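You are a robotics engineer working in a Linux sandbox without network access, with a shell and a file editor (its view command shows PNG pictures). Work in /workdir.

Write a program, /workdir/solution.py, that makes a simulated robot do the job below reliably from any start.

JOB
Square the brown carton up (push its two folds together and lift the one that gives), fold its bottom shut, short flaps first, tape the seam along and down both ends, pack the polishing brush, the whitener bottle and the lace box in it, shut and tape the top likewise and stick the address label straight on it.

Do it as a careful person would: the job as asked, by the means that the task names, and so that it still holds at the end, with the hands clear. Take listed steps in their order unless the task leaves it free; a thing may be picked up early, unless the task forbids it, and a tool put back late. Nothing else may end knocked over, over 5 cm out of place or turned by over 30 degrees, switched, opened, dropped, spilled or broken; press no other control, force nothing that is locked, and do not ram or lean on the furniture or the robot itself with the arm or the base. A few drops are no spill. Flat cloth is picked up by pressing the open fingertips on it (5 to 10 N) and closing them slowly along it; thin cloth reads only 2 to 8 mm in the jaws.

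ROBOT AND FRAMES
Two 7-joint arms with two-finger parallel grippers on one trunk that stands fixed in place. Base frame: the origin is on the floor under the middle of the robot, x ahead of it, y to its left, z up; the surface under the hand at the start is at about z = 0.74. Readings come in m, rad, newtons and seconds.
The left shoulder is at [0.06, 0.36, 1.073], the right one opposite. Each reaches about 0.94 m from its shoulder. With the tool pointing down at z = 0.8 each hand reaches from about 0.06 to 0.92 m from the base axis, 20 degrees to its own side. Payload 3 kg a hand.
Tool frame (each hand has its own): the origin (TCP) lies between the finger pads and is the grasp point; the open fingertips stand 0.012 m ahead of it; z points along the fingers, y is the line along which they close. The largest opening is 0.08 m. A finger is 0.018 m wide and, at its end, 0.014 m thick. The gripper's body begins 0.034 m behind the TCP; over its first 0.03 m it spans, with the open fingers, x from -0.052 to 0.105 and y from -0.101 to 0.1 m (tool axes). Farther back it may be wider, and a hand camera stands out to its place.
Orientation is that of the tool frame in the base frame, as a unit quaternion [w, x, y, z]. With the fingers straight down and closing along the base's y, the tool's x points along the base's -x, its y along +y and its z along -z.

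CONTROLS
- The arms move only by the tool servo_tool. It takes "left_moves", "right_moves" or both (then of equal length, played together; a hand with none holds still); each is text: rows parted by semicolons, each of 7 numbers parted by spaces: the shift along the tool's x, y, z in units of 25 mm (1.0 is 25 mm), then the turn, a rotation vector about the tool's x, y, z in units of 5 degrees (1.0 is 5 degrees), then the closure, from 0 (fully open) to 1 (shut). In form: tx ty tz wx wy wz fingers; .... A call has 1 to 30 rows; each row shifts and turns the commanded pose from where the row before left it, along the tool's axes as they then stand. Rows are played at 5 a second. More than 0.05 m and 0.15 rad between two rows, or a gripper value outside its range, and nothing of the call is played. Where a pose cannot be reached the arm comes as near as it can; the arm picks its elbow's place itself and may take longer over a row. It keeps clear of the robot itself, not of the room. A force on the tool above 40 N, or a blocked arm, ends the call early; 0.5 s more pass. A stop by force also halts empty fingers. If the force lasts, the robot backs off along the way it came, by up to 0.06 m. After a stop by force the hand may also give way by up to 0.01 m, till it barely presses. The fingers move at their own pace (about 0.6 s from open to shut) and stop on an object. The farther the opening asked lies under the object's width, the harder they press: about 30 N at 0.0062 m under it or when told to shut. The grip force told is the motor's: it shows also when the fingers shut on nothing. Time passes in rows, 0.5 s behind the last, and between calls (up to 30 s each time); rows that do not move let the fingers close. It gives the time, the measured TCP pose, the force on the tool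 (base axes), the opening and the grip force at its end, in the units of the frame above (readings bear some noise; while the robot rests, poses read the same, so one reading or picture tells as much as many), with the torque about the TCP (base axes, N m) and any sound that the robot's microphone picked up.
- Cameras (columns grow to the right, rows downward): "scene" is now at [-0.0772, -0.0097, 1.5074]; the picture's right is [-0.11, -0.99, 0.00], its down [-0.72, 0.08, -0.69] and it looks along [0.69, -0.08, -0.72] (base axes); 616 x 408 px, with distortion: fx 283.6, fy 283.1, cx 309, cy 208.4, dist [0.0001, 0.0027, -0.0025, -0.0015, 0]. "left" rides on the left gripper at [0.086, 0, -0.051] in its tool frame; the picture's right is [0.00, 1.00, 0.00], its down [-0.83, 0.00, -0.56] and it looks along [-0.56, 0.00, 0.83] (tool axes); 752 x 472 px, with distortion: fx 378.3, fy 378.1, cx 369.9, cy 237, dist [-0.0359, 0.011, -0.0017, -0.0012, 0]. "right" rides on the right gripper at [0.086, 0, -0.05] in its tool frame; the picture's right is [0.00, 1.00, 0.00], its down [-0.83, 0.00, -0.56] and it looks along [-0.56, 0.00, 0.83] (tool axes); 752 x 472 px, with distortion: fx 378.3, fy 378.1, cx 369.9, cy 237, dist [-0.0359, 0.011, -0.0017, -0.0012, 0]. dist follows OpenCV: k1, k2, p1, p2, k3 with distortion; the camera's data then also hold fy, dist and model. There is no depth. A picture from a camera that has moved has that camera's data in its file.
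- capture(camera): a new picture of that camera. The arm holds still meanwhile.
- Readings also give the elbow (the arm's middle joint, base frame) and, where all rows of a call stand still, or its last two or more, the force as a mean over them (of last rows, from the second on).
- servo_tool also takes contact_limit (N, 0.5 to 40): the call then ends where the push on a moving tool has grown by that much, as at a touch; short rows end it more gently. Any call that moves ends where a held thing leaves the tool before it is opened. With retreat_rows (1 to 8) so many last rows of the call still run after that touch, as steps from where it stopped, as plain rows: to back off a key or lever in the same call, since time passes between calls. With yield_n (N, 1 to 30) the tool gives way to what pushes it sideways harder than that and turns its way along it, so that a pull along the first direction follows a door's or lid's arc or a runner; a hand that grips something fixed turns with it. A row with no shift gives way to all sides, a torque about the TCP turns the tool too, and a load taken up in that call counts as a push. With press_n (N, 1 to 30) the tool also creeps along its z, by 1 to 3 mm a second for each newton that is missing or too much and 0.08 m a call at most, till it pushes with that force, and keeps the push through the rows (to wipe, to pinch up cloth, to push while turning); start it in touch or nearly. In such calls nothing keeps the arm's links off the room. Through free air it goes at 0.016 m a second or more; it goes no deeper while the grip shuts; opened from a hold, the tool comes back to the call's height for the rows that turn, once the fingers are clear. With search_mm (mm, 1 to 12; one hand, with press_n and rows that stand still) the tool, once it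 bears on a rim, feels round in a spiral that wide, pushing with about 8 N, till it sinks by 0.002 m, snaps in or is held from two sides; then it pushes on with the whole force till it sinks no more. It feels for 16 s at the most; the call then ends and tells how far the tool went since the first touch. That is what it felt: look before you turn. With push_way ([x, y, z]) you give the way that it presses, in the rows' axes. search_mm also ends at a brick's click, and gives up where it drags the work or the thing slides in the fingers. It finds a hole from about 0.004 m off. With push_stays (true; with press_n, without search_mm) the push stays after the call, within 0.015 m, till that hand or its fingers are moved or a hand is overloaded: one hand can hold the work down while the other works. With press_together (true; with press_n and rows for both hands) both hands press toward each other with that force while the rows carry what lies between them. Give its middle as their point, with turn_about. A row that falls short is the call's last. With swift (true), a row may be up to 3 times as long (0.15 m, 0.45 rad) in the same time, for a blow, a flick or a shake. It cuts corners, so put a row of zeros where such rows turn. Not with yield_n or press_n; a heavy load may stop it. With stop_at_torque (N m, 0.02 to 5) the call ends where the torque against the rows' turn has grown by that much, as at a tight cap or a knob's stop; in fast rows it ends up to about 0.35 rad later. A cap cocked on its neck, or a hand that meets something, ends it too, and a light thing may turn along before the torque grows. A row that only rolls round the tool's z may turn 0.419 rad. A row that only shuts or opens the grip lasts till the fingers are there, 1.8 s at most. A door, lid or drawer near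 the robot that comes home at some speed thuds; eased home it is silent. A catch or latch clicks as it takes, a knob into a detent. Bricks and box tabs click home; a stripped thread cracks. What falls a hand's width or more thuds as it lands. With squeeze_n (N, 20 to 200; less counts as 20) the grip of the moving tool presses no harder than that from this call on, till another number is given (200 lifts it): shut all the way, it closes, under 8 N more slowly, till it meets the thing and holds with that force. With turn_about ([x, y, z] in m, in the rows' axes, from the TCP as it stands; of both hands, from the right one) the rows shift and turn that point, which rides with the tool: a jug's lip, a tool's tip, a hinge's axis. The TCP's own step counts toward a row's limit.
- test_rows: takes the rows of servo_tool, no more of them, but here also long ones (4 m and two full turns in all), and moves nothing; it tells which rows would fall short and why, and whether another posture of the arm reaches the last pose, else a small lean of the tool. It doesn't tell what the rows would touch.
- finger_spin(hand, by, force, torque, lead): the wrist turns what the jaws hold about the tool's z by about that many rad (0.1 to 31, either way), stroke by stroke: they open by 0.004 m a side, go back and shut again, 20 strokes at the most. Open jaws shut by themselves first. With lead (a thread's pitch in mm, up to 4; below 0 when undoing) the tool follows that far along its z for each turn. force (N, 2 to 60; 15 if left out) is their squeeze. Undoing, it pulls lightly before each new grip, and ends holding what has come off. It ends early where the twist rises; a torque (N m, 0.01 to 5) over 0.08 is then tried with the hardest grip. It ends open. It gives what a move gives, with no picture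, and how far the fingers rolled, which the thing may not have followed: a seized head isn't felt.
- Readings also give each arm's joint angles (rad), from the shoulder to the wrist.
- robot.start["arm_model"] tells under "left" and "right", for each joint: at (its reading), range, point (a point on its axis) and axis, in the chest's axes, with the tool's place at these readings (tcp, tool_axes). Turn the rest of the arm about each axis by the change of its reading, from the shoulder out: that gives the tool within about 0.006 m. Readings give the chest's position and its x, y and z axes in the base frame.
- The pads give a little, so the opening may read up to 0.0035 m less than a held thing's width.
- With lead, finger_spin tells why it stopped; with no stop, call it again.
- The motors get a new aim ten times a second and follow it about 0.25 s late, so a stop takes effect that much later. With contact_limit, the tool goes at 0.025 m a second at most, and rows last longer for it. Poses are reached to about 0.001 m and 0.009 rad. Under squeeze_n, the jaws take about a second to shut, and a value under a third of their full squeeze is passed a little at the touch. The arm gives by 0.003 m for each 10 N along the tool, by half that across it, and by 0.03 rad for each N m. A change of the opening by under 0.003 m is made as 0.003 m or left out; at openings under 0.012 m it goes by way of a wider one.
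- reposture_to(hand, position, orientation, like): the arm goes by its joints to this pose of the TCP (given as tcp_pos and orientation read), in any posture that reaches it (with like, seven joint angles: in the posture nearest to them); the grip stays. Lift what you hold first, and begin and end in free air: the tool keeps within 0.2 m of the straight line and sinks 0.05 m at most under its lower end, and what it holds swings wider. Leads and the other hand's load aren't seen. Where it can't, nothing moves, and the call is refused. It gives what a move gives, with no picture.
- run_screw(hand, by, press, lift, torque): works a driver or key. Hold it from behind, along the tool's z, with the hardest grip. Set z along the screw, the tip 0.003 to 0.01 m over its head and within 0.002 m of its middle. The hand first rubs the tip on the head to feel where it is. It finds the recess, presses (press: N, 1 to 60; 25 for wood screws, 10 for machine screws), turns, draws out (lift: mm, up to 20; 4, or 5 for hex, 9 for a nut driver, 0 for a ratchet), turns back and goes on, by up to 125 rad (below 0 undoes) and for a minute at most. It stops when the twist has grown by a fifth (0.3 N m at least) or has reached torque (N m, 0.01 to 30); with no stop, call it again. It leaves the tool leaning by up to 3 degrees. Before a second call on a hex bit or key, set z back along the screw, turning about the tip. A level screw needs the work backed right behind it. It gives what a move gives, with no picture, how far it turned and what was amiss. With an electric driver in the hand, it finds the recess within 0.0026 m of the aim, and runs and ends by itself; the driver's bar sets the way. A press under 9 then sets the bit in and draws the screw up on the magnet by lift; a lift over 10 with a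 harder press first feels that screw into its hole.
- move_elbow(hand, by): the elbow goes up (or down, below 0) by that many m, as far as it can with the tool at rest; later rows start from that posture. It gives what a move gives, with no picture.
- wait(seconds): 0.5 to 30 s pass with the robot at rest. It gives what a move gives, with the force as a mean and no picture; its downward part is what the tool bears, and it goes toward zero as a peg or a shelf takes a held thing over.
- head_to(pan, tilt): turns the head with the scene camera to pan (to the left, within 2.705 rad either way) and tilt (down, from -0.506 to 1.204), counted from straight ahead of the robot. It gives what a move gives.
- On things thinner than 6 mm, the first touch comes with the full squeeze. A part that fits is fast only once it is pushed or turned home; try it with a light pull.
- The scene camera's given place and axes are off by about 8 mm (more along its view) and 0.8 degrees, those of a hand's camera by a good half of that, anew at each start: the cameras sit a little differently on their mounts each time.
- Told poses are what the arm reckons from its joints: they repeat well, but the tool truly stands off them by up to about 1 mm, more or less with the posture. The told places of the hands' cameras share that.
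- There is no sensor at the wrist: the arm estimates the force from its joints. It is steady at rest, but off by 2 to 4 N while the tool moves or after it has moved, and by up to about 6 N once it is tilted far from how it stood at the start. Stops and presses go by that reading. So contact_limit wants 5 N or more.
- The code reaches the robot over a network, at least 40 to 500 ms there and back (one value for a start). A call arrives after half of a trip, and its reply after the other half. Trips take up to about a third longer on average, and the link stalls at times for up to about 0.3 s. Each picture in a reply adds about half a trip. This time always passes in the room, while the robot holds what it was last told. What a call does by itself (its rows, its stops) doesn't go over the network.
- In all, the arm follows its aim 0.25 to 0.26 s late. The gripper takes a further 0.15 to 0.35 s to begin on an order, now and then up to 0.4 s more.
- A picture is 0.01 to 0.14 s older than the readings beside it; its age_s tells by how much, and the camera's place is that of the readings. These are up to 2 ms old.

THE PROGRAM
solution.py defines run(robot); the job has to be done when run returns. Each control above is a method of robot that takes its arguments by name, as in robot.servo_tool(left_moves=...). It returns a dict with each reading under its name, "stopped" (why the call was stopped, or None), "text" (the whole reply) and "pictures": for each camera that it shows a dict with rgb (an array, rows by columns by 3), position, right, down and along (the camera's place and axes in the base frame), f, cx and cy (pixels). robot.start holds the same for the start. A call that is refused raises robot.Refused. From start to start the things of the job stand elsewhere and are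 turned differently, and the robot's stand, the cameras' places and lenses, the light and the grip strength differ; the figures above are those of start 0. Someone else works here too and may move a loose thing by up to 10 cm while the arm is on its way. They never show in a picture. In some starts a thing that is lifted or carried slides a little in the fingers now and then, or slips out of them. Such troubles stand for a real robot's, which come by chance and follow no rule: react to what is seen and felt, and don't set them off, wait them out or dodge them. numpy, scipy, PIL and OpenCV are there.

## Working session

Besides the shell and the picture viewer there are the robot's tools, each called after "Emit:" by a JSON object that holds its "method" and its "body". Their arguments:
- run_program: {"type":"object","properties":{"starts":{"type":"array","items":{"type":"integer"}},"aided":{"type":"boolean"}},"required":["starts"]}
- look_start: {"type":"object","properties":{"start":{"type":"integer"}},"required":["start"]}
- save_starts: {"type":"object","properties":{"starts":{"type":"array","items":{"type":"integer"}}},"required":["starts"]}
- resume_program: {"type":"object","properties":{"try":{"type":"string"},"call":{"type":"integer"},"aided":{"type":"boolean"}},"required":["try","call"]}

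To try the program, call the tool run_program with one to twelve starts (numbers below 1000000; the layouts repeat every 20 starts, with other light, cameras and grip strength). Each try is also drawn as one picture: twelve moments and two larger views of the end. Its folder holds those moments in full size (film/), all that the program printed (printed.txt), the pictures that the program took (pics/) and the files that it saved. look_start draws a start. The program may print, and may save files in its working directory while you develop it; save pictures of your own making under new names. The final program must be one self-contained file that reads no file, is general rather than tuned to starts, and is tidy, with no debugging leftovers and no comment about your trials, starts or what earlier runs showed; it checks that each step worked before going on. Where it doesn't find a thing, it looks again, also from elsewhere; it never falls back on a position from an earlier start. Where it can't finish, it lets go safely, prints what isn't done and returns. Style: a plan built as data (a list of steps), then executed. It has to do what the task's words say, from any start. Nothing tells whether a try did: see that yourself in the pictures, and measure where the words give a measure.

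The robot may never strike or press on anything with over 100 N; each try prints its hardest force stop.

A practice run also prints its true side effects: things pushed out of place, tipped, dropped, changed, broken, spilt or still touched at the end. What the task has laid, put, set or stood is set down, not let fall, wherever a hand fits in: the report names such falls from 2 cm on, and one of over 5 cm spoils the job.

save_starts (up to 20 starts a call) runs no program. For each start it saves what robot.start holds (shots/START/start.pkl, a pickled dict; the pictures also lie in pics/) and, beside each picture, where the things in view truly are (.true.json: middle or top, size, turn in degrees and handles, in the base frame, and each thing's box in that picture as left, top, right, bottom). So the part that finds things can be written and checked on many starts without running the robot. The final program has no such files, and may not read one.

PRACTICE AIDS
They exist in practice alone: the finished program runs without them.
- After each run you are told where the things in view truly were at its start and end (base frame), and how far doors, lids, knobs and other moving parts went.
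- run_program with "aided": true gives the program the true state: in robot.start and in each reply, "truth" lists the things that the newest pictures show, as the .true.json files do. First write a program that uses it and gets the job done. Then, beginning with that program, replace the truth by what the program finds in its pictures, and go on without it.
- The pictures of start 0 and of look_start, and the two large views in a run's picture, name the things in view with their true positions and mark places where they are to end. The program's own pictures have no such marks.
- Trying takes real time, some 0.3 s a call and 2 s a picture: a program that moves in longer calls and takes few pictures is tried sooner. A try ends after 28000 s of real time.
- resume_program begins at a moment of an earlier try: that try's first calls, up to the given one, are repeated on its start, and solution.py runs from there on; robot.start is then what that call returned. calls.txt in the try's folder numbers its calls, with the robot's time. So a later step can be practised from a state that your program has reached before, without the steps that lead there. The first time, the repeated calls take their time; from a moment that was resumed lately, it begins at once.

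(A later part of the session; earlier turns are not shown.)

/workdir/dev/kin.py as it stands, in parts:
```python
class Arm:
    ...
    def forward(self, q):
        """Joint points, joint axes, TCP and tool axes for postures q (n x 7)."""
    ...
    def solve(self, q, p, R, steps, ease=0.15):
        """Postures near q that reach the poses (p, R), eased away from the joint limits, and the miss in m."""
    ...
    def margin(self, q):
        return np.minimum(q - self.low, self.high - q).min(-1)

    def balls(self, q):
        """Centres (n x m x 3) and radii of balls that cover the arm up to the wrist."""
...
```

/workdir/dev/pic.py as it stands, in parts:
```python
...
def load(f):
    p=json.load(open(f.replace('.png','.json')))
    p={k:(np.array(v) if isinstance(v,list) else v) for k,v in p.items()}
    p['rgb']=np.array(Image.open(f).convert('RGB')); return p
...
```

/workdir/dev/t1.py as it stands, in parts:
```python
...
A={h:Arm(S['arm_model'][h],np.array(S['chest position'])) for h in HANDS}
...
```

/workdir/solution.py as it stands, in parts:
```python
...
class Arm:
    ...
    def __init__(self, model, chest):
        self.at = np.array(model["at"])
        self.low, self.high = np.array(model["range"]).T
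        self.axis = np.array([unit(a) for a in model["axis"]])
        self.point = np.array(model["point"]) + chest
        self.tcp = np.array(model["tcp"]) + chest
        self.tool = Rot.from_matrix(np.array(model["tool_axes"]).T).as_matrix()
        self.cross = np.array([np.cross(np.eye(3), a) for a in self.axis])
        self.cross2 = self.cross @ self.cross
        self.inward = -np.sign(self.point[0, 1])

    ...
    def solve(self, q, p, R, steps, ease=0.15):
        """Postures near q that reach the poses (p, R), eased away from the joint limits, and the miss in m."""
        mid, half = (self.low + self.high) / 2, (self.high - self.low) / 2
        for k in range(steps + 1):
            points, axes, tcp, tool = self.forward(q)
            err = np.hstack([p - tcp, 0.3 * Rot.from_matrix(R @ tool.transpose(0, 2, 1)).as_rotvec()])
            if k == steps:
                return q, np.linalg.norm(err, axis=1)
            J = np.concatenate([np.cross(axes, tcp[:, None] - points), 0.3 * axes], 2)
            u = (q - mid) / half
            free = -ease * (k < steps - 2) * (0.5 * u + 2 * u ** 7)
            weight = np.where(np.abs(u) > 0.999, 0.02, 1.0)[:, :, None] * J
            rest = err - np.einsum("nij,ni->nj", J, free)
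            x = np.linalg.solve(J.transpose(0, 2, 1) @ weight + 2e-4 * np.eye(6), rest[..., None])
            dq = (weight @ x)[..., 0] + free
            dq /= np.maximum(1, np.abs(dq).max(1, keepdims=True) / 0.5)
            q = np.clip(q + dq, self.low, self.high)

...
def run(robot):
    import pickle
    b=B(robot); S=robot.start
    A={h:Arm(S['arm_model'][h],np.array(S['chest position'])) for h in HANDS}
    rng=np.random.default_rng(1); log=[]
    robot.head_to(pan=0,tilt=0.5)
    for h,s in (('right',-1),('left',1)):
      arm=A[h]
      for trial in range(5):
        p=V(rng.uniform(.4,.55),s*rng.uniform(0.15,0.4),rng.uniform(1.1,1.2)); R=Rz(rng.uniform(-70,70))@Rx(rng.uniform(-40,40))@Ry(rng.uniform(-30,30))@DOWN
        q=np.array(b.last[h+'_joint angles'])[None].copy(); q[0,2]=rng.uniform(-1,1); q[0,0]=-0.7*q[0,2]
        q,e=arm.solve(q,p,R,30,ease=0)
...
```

```bash
cd /workdir && ls runs/023_start1; cat > dev/t3.py <<'E'
exec(open('/workdir/dev/t1.py').read().split("if __name__")[0])
import glob
log=pickle.load(open(glob.glob('/workdir/runs/023_start1/**/log.pkl',recursive=True)[0],'rb'))
for h,seq in log:
    arm=A[h]; print(h,np.round(seq[0][0],2))
    for (q0,p0,R0),(q1,p1,R1) in zip(seq,seq[1:]):
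        q=np.array(q0)[None]; P,X,t,T=arm.forward(q); P1,X1,t1,T1=arm.forward(np.array(q1)[None])
        for k in np.linspace(0,1,9)[1:]:
            q,e=arm.solve(q,t+(t1-t)*k,T@Rot.from_rotvec(k*Rot.from_matrix(T.transpose(0,2,1)@T1).as_rotvec()).as_matrix(),3,ease=0)
        print('    dq %.2f diff'%np.abs(np.array(q1)-q0).max(),(np.array(q1)-q[0]).round(2),'mar %.2f'%arm.margin(np.array(q1)), 'elbow',P1[0,3].round(2),'tcp',t1[0].round(2))
for q in ([0.253,-1.065,0.188,2.882,0.147,1.286,0.578],[0.253,-1.004,0.262,2.896,0.154,1.15,0.625],[0.255,-0.956,0.648,2.936,0.108,0.764,0.949]):
    c,r=A['right'].balls(np.array(q)[None]); print(c[0,5:10].round(2).tolist())
E
python3 dev/t3.py
```

```text
calls.txt
film
film.png
log.pkl
pics
printed.txt
solution.py
right [-0.29 -0.6   0.21  2.6   0.13  0.86 -1.27]
    dq 0.27 diff [ 0.01  0.   -0.    0.   -0.   -0.    0.  ] mar 0.66 elbow [ 0.02 -0.32  1.39] tcp [ 0.52 -0.36  1.12]
    dq 0.26 diff [ 0.01  0.   -0.01 -0.   -0.    0.    0.  ] mar 0.90 elbow [ 0.09 -0.33  1.4 ] tcp [ 0.56 -0.33  1.12]
    dq 0.28 diff [ 0. -0. -0.  0.  0. -0. -0.] mar 1.18 elbow [ 0.15 -0.35  1.39] tcp [ 0.6  -0.31  1.13]
    dq 0.78 diff [-0.01 -0.    0.01 -0.    0.01  0.   -0.01] mar 0.43 elbow [-0.04 -0.31  1.38] tcp [ 0.48 -0.39  1.11]
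    dq 0.00 diff [ 0.  0. -0.  0. -0. -0.  0.] mar 0.44 elbow [-0.04 -0.31  1.38] tcp [ 0.48 -0.39  1.11]
right [-0.44 -0.35  0.76  2.17 -0.1   1.23  1.19]
    dq 0.13 diff [ 0.  0. -0. -0. -0.  0.  0.] mar 0.81 elbow [ 0.   -0.28  1.38] tcp [ 0.52 -0.26  1.18]
    dq 0.10 diff [ 0.  0. -0.  0. -0. -0.  0.] mar 0.76 elbow [-0.02 -0.27  1.38] tcp [ 0.52 -0.3   1.21]
    dq 0.09 diff [ 0.  0. -0.  0. -0. -0.  0.] mar 0.72 elbow [-0.04 -0.27  1.37] tcp [ 0.52 -0.34  1.25]
    dq 0.31 diff [ 0.01  0.   -0.01 -0.   -0.    0.    0.  ] mar 0.87 elbow [ 0.04 -0.29  1.39] tcp [ 0.52 -0.23  1.15]
    dq 0.00 diff [ 0.  0. -0. -0. -0.  0.  0.] mar 0.87 elbow [ 0.04 -0.29  1.39] tcp [ 0.52 -0.23  1.14]
right [ 0.56 -0.49 -0.31  2.52  0.24  0.87 -1.01]
    dq 0.23 diff [-0.  0.  0. -0.  0.  0. -0.] mar 0.44 elbow [-0.   -0.42  1.39] tcp [ 0.47 -0.17  1.12]
    dq 0.27 diff [-0.  0.  0. -0.  0.  0. -0.] mar 0.39 elbow [-0.01 -0.4   1.39] tcp [ 0.46 -0.12  1.12]
    dq 0.32 diff [-0. -0.  0. -0.  0.  0. -0.] mar 0.38 elbow [-0.01 -0.38  1.39] tcp [ 0.46 -0.07  1.13]
    dq 0.81 diff [-0.  0.  0. -0.  0.  0. -0.] mar 0.53 elbow [ 0.01 -0.42  1.39] tcp [ 0.48 -0.22  1.12]
    dq 0.00 diff [ 0. -0. -0.  0. -0. -0.  0.] mar 0.53 elbow [ 0.01 -0.42  1.39] tcp [ 0.48 -0.22  1.12]
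right [-0.31 -0.48  0.51  2.18 -0.13  1.71 -0.05]
    dq 0.22 diff [ 0.  0. -0. -0. -0.  0.  0.] mar 0.95 elbow [ 0.06 -0.32  1.4 ] tcp [ 0.44 -0.3   1.15]
    dq 0.24 diff [ 0.01  0.   -0.01 -0.   -0.    0.    0.  ] mar 1.08 elbow [ 0.13 -0.34  1.39] tcp [ 0.48 -0.29  1.11]
    dq 0.25 diff [ 0. -0. -0.  0.  0. -0. -0.] mar 1.24 elbow [ 0.2  -0.36  1.37] tcp [ 0.51 -0.27  1.08]
    dq 0.69 diff [ 0.01  0.   -0.01 -0.   -0.    0.    0.  ] mar 0.85 elbow [-0.   -0.3   1.39] tcp [ 0.41 -0.31  1.19]
    dq 0.00 diff [ 0.  0. -0. -0. -0.  0.  0.] mar 0.85 elbow [-0.01 -0.3   1.39] tcp [ 0.41 -0.31  1.19]
right [-0.65 -0.68  0.33  2.6   0.85  1.36  0.27]
    dq 0.28 diff [ 0.01  0.   -0.01  0.   -0.   -0.    0.  ] mar 0.22 elbow [-0.1  -0.22  1.32] tcp [ 0.38 -0.36  1.12]
    dq 0.33 diff [-0. -0.  0. -0.  0.  0. -0.] mar 0.02 elbow [-0.15 -0.17  1.24] tcp [ 0.33 -0.37  1.12]
    dq 1.04 diff [-0.36 -0.13  0.1  -0.    0.1   0.35 -0.12] mar 0.00 elbow [ 0.14 -0.05  1.1 ] tcp [ 0.3  -0.38  1.12]
left [ 0.06 -0.18  0.54  2.04 -0.43  1.78  1.22]
    dq 0.21 diff [ 0.  0. -0. -0. -0.  0.  0.] mar 0.91 elbow [0.11 0.31 1.39] tcp [0.43 0.16 1.17]
    dq 0.22 diff [ 0. -0. -0.  0.  0. -0. -0.] mar 0.91 elbow [0.16 0.29 1.38] tcp [0.41 0.11 1.18]
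    dq 0.02 diff [ 0. -0. -0.  0.  0. -0. -0.] mar 0.90 elbow [0.16 0.29 1.37] tcp [0.41 0.11 1.18]
left [-0.09 -0.55  0.09  2.52 -0.1   0.71 -0.62]
    dq 0.21 diff [ 0.  0. -0. -0. -0.  0.  0.] mar 0.73 elbow [0.03 0.35 1.4 ] tcp [0.56 0.4  1.16]
    dq 0.25 diff [-0. -0.  0.  0.  0. -0. -0.] mar 0.98 elbow [0.1  0.36 1.4 ] tcp [0.6  0.43 1.16]
    dq 0.29 diff [ 0. -0. -0.  0.  0. -0. -0.] mar 1.27 elbow [0.17 0.38 1.38] tcp [0.64 0.46 1.15]
    dq 0.76 diff [ 0.01  0.   -0.01 -0.   -0.01  0.    0.  ] mar 0.52 elbow [-0.03  0.34  1.39] tcp [0.52 0.37 1.17]
    dq 0.01 diff [ 0.  0. -0. -0. -0.  0.  0.] mar 0.52 elbow [-0.03  0.34  1.39] tcp [0.52 0.37 1.17]
left [ 0.12 -0.73  0.1   2.76  0.44  0.8  -0.61]
    dq 0.12 diff [ 0.01  0.   -0.    0.   -0.   -0.    0.  ] mar 0.39 elbow [-0.05  0.38  1.38] tcp [0.43 0.2  1.1 ]
    dq 0.12 diff [ 0.  0. -0.  0. -0. -0.  0.] mar 0.49 elbow [-0.01  0.38  1.39] tcp [0.43 0.15 1.1 ]
    dq 0.14 diff [ 0.  0. -0.  0. -0. -0.  0.] mar 0.60 elbow [0.03 0.37 1.4 ] tcp [0.43 0.1  1.11]
    dq 0.38 diff [ 0.01  0.   -0.    0.   -0.   -0.    0.  ] mar 0.27 elbow [-0.09  0.38  1.36] tcp [0.43 0.25 1.1 ]
    dq 0.00 diff [-0. -0.  0. -0.  0.  0. -0.] mar 0.27 elbow [-0.09  0.37  1.36] tcp [0.43 0.25 1.1 ]
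left [-0.13 -0.55  0.45  2.56 -0.47  0.58 -0.18]
    dq 0.16 diff [ 0.  0. -0. -0. -0.  0.  0.] mar 0.38 elbow [-0.09  0.3   1.36] tcp [0.47 0.25 1.15]
    dq 0.16 diff [ 0.  0. -0. -0. -0.  0.  0.] mar 0.28 elbow [-0.14  0.31  1.33] tcp [0.42 0.26 1.15]
    dq 0.16 diff [ 0.  0. -0. -0. -0.  0.  0.] mar 0.19 elbow [-0.18  0.33  1.29] tcp [0.37 0.27 1.15]
    dq 0.49 diff [ 0.01  0.   -0.01 -0.   -0.01  0.    0.01] mar 0.48 elbow [-0.03  0.32  1.38] tcp [0.52 0.24 1.15]
    dq 0.00 diff [ 0.  0. -0. -0. -0.  0.  0.] mar 0.48 elbow [-0.04  0.32  1.38] tcp [0.52 0.24 1.15]
left [ 0.04 -0.22  0.2   2.09 -0.26  1.69  0.53]
    dq 0.29 diff [ 0.  0. -0. -0. -0.  0.  0.] mar 0.96 elbow [0.08 0.35 1.4 ] tcp [0.48 0.37 1.14]
    dq 0.27 diff [ 0.  0. -0. -0. -0.  0.  0.] mar 1.01 elbow [0.1  0.36 1.4 ] tcp [0.49 0.41 1.14]
    dq 0.28 diff [ 0. -0. -0. -0. -0.  0.  0.] mar 1.11 elbow [0.13 0.37 1.39] tcp [0.5  0.46 1.13]
    dq 0.83 diff [-0. -0.  0.  0.  0. -0. -0.] mar 0.95 elbow [0.07 0.34 1.4 ] tcp [0.46 0.32 1.15]
    dq 0.01 diff [-0. -0.  0.  0.  0. -0. -0.] mar 0.95 elbow [0.07 0.34 1.4 ] tcp [0.46 0.32 1.15]
[[-0.02, -0.38, 1.12], [-0.09, -0.4, 1.16], [-0.15, -0.42, 1.2], [-0.16, -0.45, 1.31], [-0.19, -0.36, 1.29]]
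[[-0.02, -0.38, 1.12], [-0.08, -0.4, 1.17], [-0.15, -0.41, 1.21], [-0.14, -0.44, 1.32], [-0.18, -0.35, 1.3]]
[[-0.01, -0.38, 1.13], [-0.08, -0.4, 1.17], [-0.14, -0.41, 1.22], [-0.14, -0.4, 1.33], [-0.19, -0.33, 1.28]]
```

```bash
cd /workdir
mkdir -p parts && cat > parts/10_geometry.py <<'E'
import math
from collections import namedtuple

import cv2
import numpy as np
from scipy.optimize import least_squares
from scipy.spatial.transform import Rotation

HANDS = ("left", "right")
OTHER = {"left": "right", "right": "left"}
TABLE = 0.74
TIP = 0.012
OPEN = 0.08
X, Y, Z = np.eye(3)

Pose = namedtuple("Pose", "p R gap")
Block = namedtuple("Block", "centre axes half")


class Trouble(Exception):
    """A step did not work out."""


# ---------------------------------------------------------------- geometry

def vec(*values):
    return np.array(values, float)


def unit(v):
    return np.asarray(v, float) / np.linalg.norm(v)


def sin(degrees):
    return math.sin(math.radians(degrees))


def cos(degrees):
    return math.cos(math.radians(degrees))


def heading(degrees):
    return vec(cos(degrees), sin(degrees), 0)


def bearing(v):
    return math.degrees(math.atan2(v[1], v[0]))


def wrap(degrees, period=360):
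    return (degrees + period / 2) % period - period / 2


def cross(a, b):
    return vec(a[1] * b[2] - a[2] * b[1], a[2] * b[0] - a[0] * b[2], a[0] * b[1] - a[1] * b[0])


def turn(axis, degrees):
    """The matrix of a turn about a unit axis."""
    K = np.array([[0, -axis[2], axis[1]], [axis[2], 0, -axis[0]], [-axis[1], axis[0], 0]])
    return np.eye(3) + sin(degrees) * K + (1 - cos(degrees)) * K @ K


def tool_axes(fingers, camera):
    """The tool's axes with the fingers along one direction and the camera towards another."""
    z = unit(fingers)
    x = unit(camera - z * (camera @ z))
    return np.column_stack([x, cross(z, x), z])


def leaning(towards, degrees):
    """The fingers' direction when the wrist leans from upright towards a level direction."""
    return -Z * cos(degrees) - towards * sin(degrees)


def placed(point, R, own, gap):
    """The pose that brings a point of the tool (own, in its axes) to a point of the room."""
    return Pose(point - R @ own, R, gap)


def shifted(pose, by, gap=None):
    return Pose(pose.p + by, pose.R, pose.gap if gap is None else gap)


def upright_block(xy, yaw, length, width, low, high):
    return Block(vec(xy[0], xy[1], (low + high) / 2), turn(Z, yaw), vec(length, width, high - low) / 2)


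def clearance(centres, radii, blocks):
    """The least distance from balls (... x m x 3) to any of the blocks."""
    least = np.full(centres.shape[:-2], 1.0)
    for block in blocks:
        out = np.abs((centres - block.centre) @ block.axes) - block.half
        inside = np.minimum(np.maximum(np.maximum(out[..., 0], out[..., 1]), out[..., 2]), 0)
        np.maximum(out, 0, out=out)
        least = np.minimum(least, (np.sqrt(np.einsum("...i,...i", out, out)) + inside - radii).min(-1))
    return least


def between(a, ra, b, rb):
    """The least distance between two sets of balls."""
    square = (a * a).sum(-1)[..., :, None] + (b * b).sum(-1)[..., None, :] - 2 * a @ b.swapaxes(-1, -2)
    return (np.sqrt(np.maximum(square, 0)) - ra[:, None] - rb).min((-1, -2))

E
cat > parts/20_arm.py <<'E'

# ---------------------------------------------------------------- the arms

def _hand_balls():
    fingers = [((0, s * y, z), r) for s in (-1, 1)
               for y, z, r in ((0.007, 0.004, 0.009), (0.011, -0.009, 0.010), (0.017, -0.023, 0.012))]
    body = [((0, y, -0.055), 0.022) for y in np.linspace(-0.08, 0.08, 7)]
    body += [((0, y, -0.08), 0.028) for y in np.linspace(-0.075, 0.075, 5)]
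    body += [((-0.037, 0, -0.062), 0.021), ((0.093, 0, -0.06), 0.02), ((0.06, 0, -0.075), 0.012)]
    body += [((0, y, -0.12), 0.028) for y in (-0.06, 0.06)]
    body += [((0, 0, z), 0.048) for z in (-0.125, -0.165, -0.205, -0.24)]
    centres = np.array([c for c, _ in fingers + body], float)
    spread = np.zeros_like(centres)
    spread[:len(fingers), 1] = np.sign(centres[:len(fingers), 1]) / 2
    return centres, spread, np.array([r for _, r in fingers + body])


HAND_CENTRES, HAND_SPREAD, HAND_RADII = _hand_balls()
FINGER_BALLS = 6
NO_LOAD = (np.zeros((0, 3)), np.zeros(0))
TRUNK = Block(vec(-0.14, 0, 1.0), np.eye(3), vec(0.14, 0.11, 0.6))


def hand_balls(p, R, gap, load=NO_LOAD):
    """Balls that cover the hand and what it carries, for arrays of poses."""
    own = np.concatenate([HAND_CENTRES, load[0]])
    spread = np.concatenate([HAND_SPREAD, 0 * load[0]])
    own = own + np.asarray(gap)[..., None, None] * spread
    return p[..., None, :] + own @ R.swapaxes(-1, -2), np.concatenate([HAND_RADII, load[1]])


class Arm:
    """Kinematics and a ball model of one arm, for many postures at once."""

    def __init__(self, model, chest):
        self.at = np.array(model["at"])
        self.low, self.high = np.array(model["range"]).T
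        self.axis = np.array([unit(a) for a in model["axis"]])
        self.point = np.array(model["point"]) + chest
        self.tcp = np.array(model["tcp"]) + chest
        self.tool = Rotation.from_matrix(np.array(model["tool_axes"]).T).as_matrix()
        self.cross = np.array([np.cross(np.eye(3), a) for a in self.axis])
        self.inward = -np.sign(self.point[0, 1])
        self.base = self.point[0] - np.outer([0.0, 0.1, 0.2, 0.3], Z), vec(0.085, 0.072, 0.072, 0.09)

    def forward(self, q):
        """Joint points, joint axes, TCP and tool axes of postures (n x 7)."""
        d = (q - self.at)[..., None, None]
        turns = np.eye(3) + np.sin(d) * self.cross + (1 - np.cos(d)) * (self.cross @ self.cross)
        R, t = np.broadcast_to(np.eye(3), (len(q), 3, 3)), np.zeros((len(q), 3))
        points, axes = np.empty((2, len(q), 7, 3))
        for i in range(7):
            points[:, i], axes[:, i] = R @ self.point[i] + t, R @ self.axis[i]
            R = R @ turns[:, i]
            t = points[:, i] - R @ self.point[i]
        return points, axes, R @ self.tcp + t, R @ self.tool

    def solve(self, q, p, R, steps, ease=0.0):
        """Postures near q that reach the poses, and their misses; ease draws them away from the joints' ends."""
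        middle, half = (self.low + self.high) / 2, (self.high - self.low) / 2
        for k in range(steps + 1):
            points, axes, tcp, tool = self.forward(q)
            error = np.hstack([p - tcp, 0.3 * Rotation.from_matrix(R @ tool.swapaxes(1, 2)).as_rotvec()])
            if k == steps:
                return q, np.linalg.norm(error, axis=1)
            J = np.concatenate([np.cross(axes, tcp[:, None] - points), 0.3 * axes], 2)
            u = (q - middle) / half
            free = -ease * (k < steps - 3) * (0.1 * u + 3 * u ** 7)
            rest = error - np.einsum("nij,ni->nj", J, free)
            step = (J @ np.linalg.solve(J.swapaxes(1, 2) @ J + 2e-4 * np.eye(6), rest[..., None]))[..., 0] + free
            q = np.clip(q + step / np.maximum(1, np.abs(step).max(1, keepdims=True) / 0.6), self.low, self.high)

    def slack(self, q):
        """How far a posture is from the nearest end of a joint, a stretched elbow counting as one."""
        return np.minimum(np.minimum(q - self.low, self.high - q).min(-1), 0.6 * (q[..., 3] - 0.55))

    def balls(self, q):
        """Balls that cover upper arm (5), forearm (5) and wrist (2)."""
        P, A, _, _ = self.forward(q.reshape(-1, 7))
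        along = A[:, 4] * np.sign(np.sum(A[:, 4] * (P[:, 4] - P[:, 3]), 1))[:, None]
        out = [(P[:, 1] + k * (P[:, 2] - P[:, 1]), 0.064) for k in (0.3, 0.55, 0.8)]
        out += [(P[:, 3] + k * A[:, 3], 0.064) for k in (-0.05, 0.05)]
        out += [(P[:, 4] - k * along, 0.06) for k in (0.3, 0.23)]
        out += [(P[:, 4] - k * along + 0.075 * self.inward * A[:, 5], 0.04) for k in (0.16, 0.1, 0.05)]
        out += [(P[:, 4] + k * self.inward * A[:, 5], 0.055) for k in (0.0, 0.07)]
        centres = np.stack([c for c, _ in out], 1)
        return centres.reshape(q.shape[:-1] + (len(out), 3)), np.array([r for _, r in out])

    def room(self, q, hand, blocks):
        """The arm's clearance from the blocks, from the trunk, from its own base and from its own hand."""
        centres, radii = self.balls(q)
        return np.minimum.reduce([
            clearance(centres, radii, [TRUNK, *blocks]),
            between(centres[..., 5:, :], radii[5:], *self.base),
            between(*hand, *self.base),
            between(*hand, centres[..., :9, :], radii[:9]) + 0.01])

E
cat > parts/30_planner.py <<'E'

# ---------------------------------------------------------------- choosing postures

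Way = namedtuple("Way", "poses side cost note", defaults=(0, 0.0, None))
Choice = namedtuple("Choice", "way postures balls merit")


def merit(slack, room):
    """1 and more is comfortable, below 0 is impossible."""
    slack, room = (slack - 0.04) / 0.2, room / 0.02
    return np.minimum(np.minimum(slack, room), 1) + 0.1 * np.clip(slack, 0, 3) + 0.05 * np.clip(room, 0, 3)


class Planner:
    """Picks, among several ways to do a step, the one that leaves the arms most room."""

    def __init__(self, start):
        chest = np.array(start["chest position"])
        self.arms = {h: Arm(start["arm_model"][h], chest) for h in HANDS}
        self.random = np.random.default_rng(0)

    def seeds(self, hand, targets, each):
        arm = self.arms[hand]
        n = len(targets) * each
        q = self.random.uniform([0, -0.6, -1.5, 1.2, -2.2, 0.4, arm.low[6] + 0.5],
                                [0, 0.9, 1.5, 2.6, 2.2, 2.2, arm.high[6] - 0.5], (n, 7))
        offset = np.repeat(targets, each, 0) - arm.point[0]
        q[:, 0] = arm.axis[0, 2] * np.arctan2(offset[:, 1], offset[:, 0]) - 0.7 * q[:, 2]
        return np.clip(q, arm.low, arm.high)

    def rate(self, hand, ways, blocks, bulk=(), load=NO_LOAD, each=12, posture=None):
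        """Follows all ways from several postures, best first. Only the arm has to keep clear of the bulk."""
        arm = self.arms[hand]
        p = np.array([[pose.p for pose in way.poses] for way in ways])
        R = np.array([[pose.R for pose in way.poses] for way in ways])
        centres, radii = hand_balls(p, R, [[pose.gap for pose in way.poses] for way in ways], load)
        hand_room = 2 * clearance(centres, radii, [TRUNK, *blocks]).min(1)
        index = np.flatnonzero(hand_room > 0)
        if not len(index):
            return []
        if posture is None:
            q = self.seeds(hand, p[index, 0], each)
            index = np.repeat(index, each)
            q, miss = arm.solve(q, p[index, 0], R[index, 0], 14, ease=0.15)
        else:
            q, miss = arm.solve(np.tile(posture, (len(index), 1)), p[index, 0], R[index, 0], 5)
        track = q[:, None]
        for k in range(1, p.shape[1] + 1):
            good = (miss < 0.003) & (arm.slack(q) > 0.04)
            index, track = index[good], track[good]
            if not len(index):
                return []
            if k < p.shape[1]:
                q, miss = arm.solve(track[:, -1], p[index, k], R[index, k], 3)
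                miss += np.abs(q - track[:, -1]).max(1) > 1.0
                track = np.concatenate([track, q[:, None]], 1)
        floor = upright_block((0.6, 0), 0, 1.2, 3, 0, TABLE)._replace(centre=vec(0.8, 0, TABLE / 2))
        room = arm.room(track, (centres[index], radii), [floor, *blocks, *bulk]).min(1)
        worth = merit(arm.slack(track).min(1), np.minimum(room, hand_room[index]))
        worth -= np.array([way.cost for way in ways])[index] * (worth > 0) * np.minimum(worth, 1)
        worth *= 1 - 0.04 * np.abs(track[:, 0, :3] - vec(0, 0, 0)).sum(1)
        links, link_radii = arm.balls(track)
        return [Choice(ways[index[i]], track[i],
                       (np.concatenate([links[i], centres[index[i]]], 1), np.concatenate([link_radii, radii])),
                       worth[i]) for i in np.argsort(-worth) if worth[i] > 0]

    @staticmethod
    def pair(lefts, rights, keep=14):
        """The best two choices, one for each hand, that belong together and keep clear of each other."""
        best, best_merit = None, 0
        for side in {choice.way.side for choice in lefts}:
            L, R = (varied([c for c in choices if c.way.side == side], keep) for choices in (lefts, rights))
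            if not L or not R:
                continue
            right_balls = np.array([c.balls[0] for c in R])
            for left in L:
                if left.merit <= best_merit:
                    break
                room = between(*left.balls, right_balls, R[0].balls[1]).min(1)
                own = np.array([c.merit for c in R])
                worth = np.minimum(np.minimum(own, left.merit), room / 0.02) + 0.01 * (own + left.merit) * (room > 0)
                if worth.max() > best_merit:
                    best, best_merit = {"left": left, "right": R[worth.argmax()]}, worth.max()
        return best, best_merit


def varied(choices, keep):
    """The best few choices, leaving out those that repeat a way in nearly the same posture."""
    kept = []
    for choice in choices:
        if all(c.way is not choice.way or np.abs(c.postures[0] - choice.postures[0]).max() > 0.45 for c in kept):
            kept.append(choice)
            if len(kept) == keep:
                break
    return kept

E
cat > parts/40_hands.py <<'E'

# ---------------------------------------------------------------- moving

class Hands:
    """Drives both arms and keeps track of what they were told."""

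    def __init__(self, robot):
        self.robot = robot
        self.planner = Planner(robot.start)
        self.now = robot.start
        self.aim = {h: self.pose(h) for h in HANDS}
        self.load = {h: NO_LOAD for h in HANDS}

    def pose(self, hand):
        w, x, y, z = self.now[hand + "_orientation"]
        return Pose(np.array(self.now[hand + "_tcp_pos"]), Rotation.from_quat([x, y, z, w]).as_matrix(),
                    self.now[hand + "_finger_gap"])

    def posture(self, hand):
        return np.array(self.now[hand + "_joint angles"])

    def force(self, hand):
        return np.array(self.now[hand + "_contact_force"])

    def gap(self, hand):
        return self.now[hand + "_finger_gap"]

    def wait(self, seconds):
        self.now = self.robot.wait(seconds=seconds)

    def follow(self, tracks, step=0.04, swing=0.13, hold=0, **options):
        """Takes the hands through their poses together. Tells whether a touch ended it early."""
        rows = {h: [self.aim[h]] for h in tracks}
        for goals in zip(*tracks.values()):
            legs = {h: (rows[h][-1], goal, Rotation.from_matrix(rows[h][-1].R.T @ goal.R).as_rotvec())
                    for h, goal in zip(tracks, goals)}
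            count = max(math.ceil(max(np.linalg.norm(b.p - a.p) / step, np.linalg.norm(w) / swing, 0.5) - 1e-6)
                        for a, b, w in legs.values())
            for h, (a, b, w) in legs.items():
                rows[h] += [Pose(a.p + (b.p - a.p) * k, a.R @ Rotation.from_rotvec(w * k).as_matrix(), b.gap)
                            for k in np.arange(1, count + 1) / count]
        for h in rows:
            rows[h] += [rows[h][-1]] * hold
        for first in range(0, len(next(iter(rows.values()))) - 1, 30):
            part = {h: rows[h][first:first + 31] for h in rows}
            self.now = self.robot.servo_tool(**{h + "_moves": self.text(part[h]) for h in part}, **options)
            short = "out of reach" in self.now["text"]
            for h in part:
                free = short or self.now["stopped"] or "press_n" in options
                self.aim[h] = self.pose(h)._replace(gap=part[h][-1].gap) if free else part[h][-1]
            if short:
                raise Trouble(next(line for line in self.now["text"].split("\n") if "out of reach" in line))
            if self.now["stopped"]:
                if "contact_limit" in options and "changed by" in self.now["stopped"]:
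                    return True
                raise Trouble(self.now["stopped"])
        return False

    @staticmethod
    def text(poses):
        rows = []
        for a, b in zip(poses, poses[1:]):
            spin = Rotation.from_matrix(a.R.T @ b.R).as_rotvec(degrees=True) / 5
            closure = min(1.0, max(0.0, 1 - b.gap / OPEN))
            rows.append(" ".join(f"{v:.5f}" for v in (*(a.R.T @ (b.p - a.p) / 0.025), *spin, closure)))
        return ";".join(rows)

    def move(self, hand, *poses, **options):
        return self.follow({hand: poses}, **options)

    def shift(self, hand, by, gap=None, **options):
        return self.move(hand, shifted(self.aim[hand], by, gap), **options)

    def grip(self, gaps, hold=3, **options):
        self.follow({h: [self.aim[h]._replace(gap=gap)] for h, gap in gaps.items()}, hold=hold, **options)

    def balls(self, hand, q):
        """Balls that cover an arm, its hand and its load in postures q (n x 7)."""
        arm = self.planner.arms[hand]
        _, _, p, R = arm.forward(q)
        own = hand_balls(p, R, np.full(len(q), max(self.gap(hand), self.aim[hand].gap)), self.load[hand])
        links = arm.balls(q)
        return own, (np.concatenate([links[0], own[0]], 1), np.concatenate([links[1], own[1]]))

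    def room(self, hand, q, other, blocks):
        own, whole = self.balls(hand, q)
        return np.minimum.reduce([clearance(*own, [TRUNK, *blocks]), self.planner.arms[hand].room(q, own, blocks),
                                  between(*whole, *self.balls(OTHER[hand], other[None])[1]) - 0.01])

    def route(self, hand, begin, end, other, blocks):
        """Postures to pass through so that the arm gets from begin to end clear of everything, or None."""
        arm, random = self.planner.arms[hand], self.planner.random
        needed = min(0.03, self.room(hand, np.array([begin, end]), other, blocks).min() - 0.004)
        if needed < -0.025:
            return None
        k = np.linspace(0, 1, 14)[:, None]

        def free(a, b):
            line = a[..., None, :] + (b - a)[..., None, :] * k
            return self.room(hand, line.reshape(-1, 7), other, blocks).reshape(-1, len(k)).min(1) > needed

        if free(begin, end)[0]:
            return [end]
        for spread in (0.3, 0.6, 0.9):
            vias = begin + (end - begin) * random.uniform(0.1, 0.9, (120, 1)) + random.normal(0, spread, (120, 7))
            vias = vias[arm.slack(vias) > 0.15]
            vias = vias[np.argsort(np.linalg.norm(vias - begin, axis=1) + np.linalg.norm(vias - end, axis=1))]
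            vias = vias[self.room(hand, vias, other, blocks) > 0.04]
            vias = vias[free(begin, vias)] if len(vias) else vias
            vias = vias[free(vias, end)] if len(vias) else vias
            if len(vias):
                return [vias[0], end]
        return None

    def swing(self, hand, route, last=None):
        """Goes through the postures by the joints, in legs short enough to stay on the checked line."""
        for end in route:
            begin = self.posture(hand)
            legs = math.ceil(np.abs((end - begin) * vec(1, 1, 1, 1, 0.7, 0.7, 0.4)).max() / 0.9)
            for k in range(1, legs + 1):
                q = begin + (end - begin) * k / legs
                _, _, p, R = self.planner.arms[hand].forward(q[None])
                p, R = (last.p, last.R) if last and end is route[-1] and k == legs else (p[0], R[0])
                x, y, z, w = Rotation.from_matrix(R).as_quat()
                try:
                    self.now = self.robot.reposture_to(hand=hand, position=p.tolist(), orientation=[w, x, y, z],
                                                       like=q.tolist())
                except self.robot.Refused as refusal:
                    raise Trouble(f"the {hand} arm found no way: {refusal}") from None
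                if self.now["stopped"]:
                    self.aim[hand] = self.pose(hand)._replace(gap=self.aim[hand].gap)
                    raise Trouble(self.now["stopped"])
                self.aim[hand] = Pose(p, R, self.aim[hand].gap)

    def parking(self, hand):
        """A posture high up on the arm's own side."""
        arm = self.planner.arms[hand]
        p, R = vec(0.42, -arm.inward * 0.40, 1.2), tool_axes(-Z, -X)
        return arm.solve(vec(0, -0.2, 0, 2.0, 0, 1.2, 0)[None], p, R, 12)[0][0]

    def take_up(self, choices, blocks):
        """Brings the arms to the first postures of their choices, making way for each other where need be."""
        goals = [(h, c.postures[0], c.way.poses[0]) for h, c in choices.items()]
        parks = [(h, self.parking(h), None) for h in HANDS]
        for before in ([], parks[:1], parks[1:], parks, parks[::-1]):
            for order in (goals, goals[::-1])[:len(goals)]:
                q, routes = {h: self.posture(h) for h in HANDS}, []
                for hand, end, last in before + order:
                    routes.append((hand, self.route(hand, q[hand], end, q[OTHER[hand]], blocks), last))
                    if routes[-1][1] is None:
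                        break
                    q[hand] = end
                else:
                    for hand, route, last in routes:
                        self.swing(hand, route, last)
                    return
        raise Trouble("the arms found no free way")

E
cat > make.sh <<'E'
#!/bin/sh
# usage: make.sh extra...   concatenates parts and extras into solution.py
cd /workdir && cat parts/[0-8]*.py "$@" > solution.py && python3 -m py_compile solution.py
E
chmod +x make.sh; python3 - <<'E'
import json,glob
for s in range(20):
    D={}
    for f in glob.glob(f'/workdir/shots/{s}/pics/*.true.json'):
        T=json.load(open(f))
        for t in (T if isinstance(T,list) else T['things']): D.setdefault(t['name'],t)
    print(s,' '.join('%s(%.2f,%.2f,%d)'%(n.split()[-1][:4],*D[n]['centre'][:2],D[n].get('yaw',0)) if n in D else '-' for n in ('brown carton','red tape gun','polishing brush','whitener bottle','lace box','label feeder','leaflet')))
E
```

```text
0 cart(0.52,-0.22,-93) - brus(0.65,0.19,19) bott(0.52,-0.03,173) box(0.53,0.10,117) feed(0.73,0.04,-77) -
1 cart(0.48,-0.07,-90) - brus(0.41,0.12,0) bott(0.39,0.21,10) box(0.35,0.32,67) feed(0.62,0.18,-90) -
2 cart(0.55,-0.13,-101) - brus(0.33,-0.08,30) bott(0.34,0.04,-2) box(0.43,0.14,85) feed(0.58,0.14,-64) leaf(0.78,-0.25,-96)
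3 - gun(0.47,-0.65,-8) brus(0.36,0.13,160) bott(0.35,-0.08,90) box(0.35,0.02,-100) feed(0.60,-0.04,-74) -
4 cart(0.43,-0.07,-90) - brus(0.38,0.14,168) bott(0.44,0.23,16) box(0.35,0.26,-9) feed(0.57,0.18,-90) leaf(0.80,-0.15,-90)
5 cart(0.51,-0.25,-89) - brus(0.39,-0.02,-164) bott(0.37,0.09,-24) box(0.46,0.13,178) feed(0.55,-0.01,-87) -
6 cart(0.62,-0.21,-111) - brus(0.60,0.04,20) bott(0.61,0.18,97) box(0.47,0.14,49) feed(0.75,0.01,-95) -
7 - gun(0.55,-0.54,5) brus(0.48,0.14,65) bott(0.59,-0.01,-87) box(0.35,0.16,115) feed(0.64,0.16,-65) leaf(0.84,-0.23,-92)
8 cart(0.52,-0.22,-120) - brus(0.34,0.03,106) bott(0.50,0.22,147) box(0.31,0.17,-71) feed(0.52,0.02,-91) leaf(0.82,-0.24,-89)
9 - gun(0.43,-0.56,-1) brus(0.38,0.01,113) bott(0.32,0.19,179) box(0.45,0.20,30) feed(0.60,0.07,-58) leaf(0.76,-0.29,-97)
10 - gun(0.47,-0.55,-1) brus(0.42,-0.00,163) bott(0.31,0.10,-123) box(0.40,0.19,-77) feed(0.53,0.14,-100) -
11 cart(0.61,-0.24,-100) - brus(0.48,0.00,57) bott(0.44,0.19,-44) box(0.62,0.13,-100) - -
12 cart(0.39,-0.17,-100) gun(0.52,-0.55,8) brus(0.33,0.04,-21) bott(0.37,0.26,172) box(0.47,0.04,126) feed(0.54,0.19,-96) leaf(0.76,-0.17,-107)
13 cart(0.41,-0.20,-85) - brus(0.49,0.23,45) bott(0.35,0.01,135) box(0.35,0.22,-16) feed(0.60,0.03,-119) -
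14 cart(0.57,-0.23,-104) - brus(0.51,-0.02,-1) bott(0.60,0.17,-152) box(0.53,0.08,170) feed(0.68,0.04,-114) -
15 - - brus(0.39,0.13,-47) bott(0.49,0.02,-37) box(0.56,0.26,-49) feed(0.65,0.11,-61) -
16 - - brus(0.34,0.08,86) bott(0.46,0.09,-81) box(0.33,0.25,17) feed(0.62,0.11,-121) leaf(0.79,-0.27,-85)
17 cart(0.48,-0.07,-90) - brus(0.46,0.14,-170) bott(0.47,0.30,8) box(0.36,0.27,135) feed(0.62,0.18,-90) leaf(0.85,-0.15,-90)
18 - gun(0.57,-0.53,0) brus(0.33,0.10,120) bott(0.45,0.27,162) box(0.35,0.23,151) feed(0.60,0.11,-96) leaf(0.75,-0.23,-86)
19 cart(0.70,-0.26,-109) - brus(0.59,0.00,156) bott(0.69,0.11,93) box(0.57,0.18,-29) - -
```

```bash
cd /workdir && python3 - <<'E'
import pickle
S=pickle.load(open('shots/1/start.pkl','rb'))
open('dev/aid.py','w').write('''
MODEL=%r
np.set_printoptions(precision=4,suppress=True,linewidth=200)
def begin(robot):
    robot.start.setdefault("arm_model",MODEL)
    if "left_tcp_pos" not in robot.start: robot.start.update(robot.wait(seconds=0.5))
    H=Hands(robot)
    for h in HANDS:
        if H.now[h+"_grasp_force"]>8: H.aim[h]=H.aim[h]._replace(gap=0.0)
    return H
def st(H,tag=""):
    T={t["name"]:t for t in H.now.get("truth",[])}
    c=T.get("brown carton",{}); g=T.get("red tape gun")
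    o=" ".join("".join(w[0] for w in n.split()[2:]).upper()+"=%%.0f"%%t["now"] for n,t in T.items() if ("flap" in n and abs(t["now"])>2) or "left wall" in n)
    x=[{k:v for k,v in t.items() if k!="box"} for n,t in T.items() if "tape" in n and "gun" not in n]
    extra=[l for l in H.now["text"].split("\\n") if not l.startswith(("left","right","chest","head","time_s"))]
    print(" ",tag,H.now["time_s"],H.force("left"),H.force("right"),c.get("centre"),c.get("yaw"),c.get("tilt"),o,("G",g["centre"],g.get("yaw"),g.get("tilt")) if g else "",x or "",extra or "")
def snap(H,*cams):
    T={}
    for c in cams or ["scene"]:
        for t in H.robot.capture(camera=c).get("truth",[]): T[t["name"]]=t
    return T
'''%S['arm_model'])
E
cat > parts/50_ways.py <<'E'

# ---------------------------------------------------------------- the carton and the ways to work on it

LENGTH, WIDTH, HEIGHT = 0.24, 0.17, 0.101
CARD, FLAP = 0.0035, 0.085
ROLLER, ROLLER_RADIUS = vec(0.142, -0.0495, 0), 0.012
GUN_GRIP = vec(-0.048, -0.017, 0)


class Carton:
    """A squared carton: its middle on the table, the heading of its length and the height of its long hinges."""

    def __init__(self, middle, yaw, rim):
        self.middle, self.yaw, self.rim = vec(middle[0], middle[1], 0), yaw, rim
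        self.along, self.across = heading(yaw), heading(yaw + 90)

    def at(self, along, across, up):
        return self.middle + along * self.along + across * self.across + (self.rim + up) * Z

    def block(self, up):
        return upright_block(self.middle, self.yaw, LENGTH + 2 * CARD, WIDTH + 2 * CARD, TABLE, self.rim + up)


def pressing(point, normal, R, off=0.0):
    """The pose in which the shut fingertips touch a surface at a point, or stand off it."""
    own = np.abs(normal @ R)
    return placed(point + normal * (0.009 * own[0] + 0.014 * own[1] + off), R, TIP * Z, 0.0)


def short_flap_ways(carton, hand):
    """The open hand's inner finger folds a short flap in and down, then creases it against its wall."""
    line = [(-0.025, 0.125), (-0.025, 0.065), (-0.01, 0.065), (0.015, 0.055), (0.03, 0.04), (0.04, 0.02), (0.042, 0),
            (0.042, -0.038), (0.023, -0.038), (0.042, -0.038), (0.042, 0.02), (0.03, 0.125)]
    ways = []
    for end in (1, -1):
        out = end * carton.along
        for side in (1, -1):
            R = tool_axes(-Z, side * carton.across * cos(20) + out * sin(20))
            inner = vec(0, -0.047 * np.sign(R[:, 1] @ out), TIP)
            poses = [placed(carton.at(end * (LENGTH / 2 - d), 0, z - 0.004), R, inner, OPEN) for d, z in line]
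            ways.append(Way(poses, end if hand == "left" else -end))
    return ways


def long_flap_ways(carton, hand):
    """The shut fingers push a long flap over from outside, press it and lift off."""
    line = [(0, 0.125, 0.03), (0, 0.066, 0.03), (0, 0.066, 0.004), (15, 0.066, 0), (35, 0.06, 0), (60, 0.052, 0),
            (78, 0.045, 0), (92, 0.042, 0), (50, 0.052, 0.004), (25, 0.08, 0.02), (0, 0.125, 0.03)]
    ways = []
    for side in (1, -1):
        out = side * carton.across
        holds = [(tool_axes(leaning(out, lean), turn(Z, yaw) @ out), 0.004 * abs(lean - 20) + 0.003 * abs(yaw))
                 for lean in (0, 15, 30, 45) for yaw in (-30, 0, 30)]
        for end in (1, -1):
            for skew in (0, 30, 60):
                towards = end * carton.along * cos(skew) + out * sin(skew)
                holds.append((tool_axes(leaning(towards, 24), towards), 0.15))
        for R, cost in holds:
            poses = []
            for angle, radius, off in line:
                normal = out * cos(angle) + Z * sin(angle)
                point = carton.at(0, side * WIDTH / 2, 0) + radius * (Z * cos(angle) - out * sin(angle))
                poses.append(pressing(point, normal, R, CARD + off))
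            ways.append(Way(poses, side if hand == "left" else -side, cost))
    return ways


def gun_in_tool(flip):
    """The gun's axes in the tool's."""
    return np.diag([flip * -1.0, flip, -1.0])


def gun_load(flip):
    balls = [(vec(0.036, 0.011, 0) + 0.028 * heading(a), 0.031) for a in range(0, 360, 60)]
    balls += [(ROLLER + z * Z, 0.015) for z in (-0.013, 0.013)] + [(vec(0.11, -0.032, 0), 0.028)]
    balls += [(vec(x, -0.017, 0), 0.02) for x in (-0.08, -0.11, -0.138)]
    return np.array([gun_in_tool(flip) @ (c - GUN_GRIP) for c, _ in balls]), np.array([r for _, r in balls])


def gun_pose(roller, travel, lean, flip):
    """The hand's pose with the roller at a point and the gun's handle leaning ahead by an angle."""
    x, y = -Z * cos(lean) - travel * sin(lean), Z * sin(lean) - travel * cos(lean)
    axes = np.column_stack([x, y, cross(x, y)])
    return Pose(roller + axes @ (GUN_GRIP - ROLLER), axes @ gun_in_tool(flip), 0.0)


def tape_ways(carton, flip):
    end, r = LENGTH / 2 + CARD, ROLLER_RADIUS
    line = [(-end - 0.06, 0.05, -10), (-end - 0.035, -0.06, -10), (-end - r, -0.06, -10), (-end - r, 0, -5),
            (-end, r, 0), (-0.07, r, 5), (-0.07, r, 5), (-0.07, r, 5), (0, r, 20), (0.07, r, 35), (0.1, r, 42), (0.1, r, 42), (0.1, r, 42),
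            (end, r, 50), (end + r, 0, 55), (end + r, -0.06, 55), (end + 0.02, -0.06, 30), (end + 0.06, 0.05, 30)]
    return [Way([gun_pose(carton.at(way * a, 0, CARD + z), way * carton.along, lean, flip) for a, z, lean in line], way)
            for way in (1, -1)]


def holding_ways(carton):
    """The spread fingers hold both long flaps down ahead of the gun, go round it and hold the carton behind it."""
    ways = []
    for way in (1, -1):
        travel, aside = way * carton.along, -way * carton.across
        for camera in (1, -1):
            for ahead, behind in ((0, 0), (20, 0), (0, -20), (20, -20), (20, 20), (-10, -20)):
                def over(a, out, up, lean):
                    R = tool_axes(leaning(travel, lean), camera * travel)
                    return placed(carton.at(way * a, 0, CARD + up + 0.009 * abs(sin(lean))) + out * aside, R, TIP * Z,
                                  0.056)
                for wide in (0.14, 0.19):
                    poses = [over(0.06, 0, 0.11, ahead)] + [over(0.06, 0, 0, ahead)] * 5
                    poses += [over(0.06, 0, 0.06, ahead), over(0.06, wide, 0.08, ahead), over(0, wide, 0.08, 0)]
                    poses += [over(-0.06, wide, 0.08, behind)] * 2 + [over(-0.06, 0, 0.06, behind)]
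                    poses += [over(-0.06, 0, 0, behind)] * 5 + [over(-0.06, 0, 0.11, behind)]
                    ways.append(Way(poses, way))
    return ways

E
cat > dev/t4.py <<'E'
import pickle,time,sys
for f in ('10_geometry','20_arm','30_planner','40_hands','50_ways'): exec(open(f'/workdir/parts/{f}.py').read())
S=pickle.load(open('/workdir/shots/1/start.pkl','rb')); P=Planner(S)
def test(c,yaw,rim,edge):
    K=Carton(c,yaw,rim)
    B=[upright_block((edge+0.67,0),0,0.5,3,0,1.0),upright_block((edge-1.0,-0.9),0,1.0,1.0,0,2)]
    out=[]
    for f in (short_flap_ways,long_flap_ways):
        out.append(P.pair(*[P.rate(h,f(K,h),B,[K.block(0.09)],each=6) for h in HANDS])[1])
    L=P.rate('left',holding_ways(K),B,[K.block(0)],each=5)
    r=[P.pair(L,P.rate('right',tape_ways(K,fl),B,[K.block(0)],gun_load(fl),each=40)) for fl in (1,-1)]
    out.append(max(x[1] for x in r))
    return out
if __name__=='__main__':
  print(' '*22,*['%7d'%y for y in range(30,166,15)])
  for c,edge in (((0.36,-0.15),0.22),((0.36,-0.3),0.22),((0.45,-0.12),0.33),((0.48,-0.28),0.33),((0.55,-0.2),0.42),((0.62,-0.15),0.5),((0.62,-0.3),0.5)):
    t=time.time()
    print('%-22s'%str((c,edge)),*['%7s'%''.join(str(min(9,int(10*v))) if v>0 else '.' for v in [*test(c,yaw,0.927,edge),*test(c,yaw,0.8445,edge)]) for yaw in range(30,166,15)],'%.0fs'%(time.time()-t))
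E
python3 dev/t4.py
```

```text
                            30      45      60      75      90     105     120     135     150     165
((0.36, -0.15), 0.22)   19.79.  09.19.  .9429.  .91.9.  59.69.  99.99.  99.99.  99.99.  96.82.  99.36. 6s
((0.36, -0.3), 0.22)    .9..9.  .95.9.  .9..9.  .9..9.  49.29.  97.99.  92.94.  91.91.  96.74.  39.88. 6s
((0.45, -0.12), 0.33)   49439.  59589.  79.49.  99.99.  99.99.  99.99.  99.99.  99.99.  99.99.  99.99. 8s
((0.48, -0.28), 0.33)   .9.99.  49.09.  99.89.  99.99.  99.99.  99.99.  96.99.  99.99.  99.99.  .9.29. 6s
((0.55, -0.2), 0.42)    .9.19.  99.79.  99.99.  99.99.  99.99.  99.99.  99.99.  99.99.  99.99.  89.39. 6s
((0.62, -0.15), 0.5)    .9..9.  29.59.  89.59.  99.99.  99.99.  92.99.  90.96.  93.95.  99.99.  .9.39. 6s
((0.62, -0.3), 0.5)     .9..9.  .9..9.  .9..9.  .9.99.  99.99.  91.99.  9..91.  9..94.  79.99.  .9..9. 4s
```

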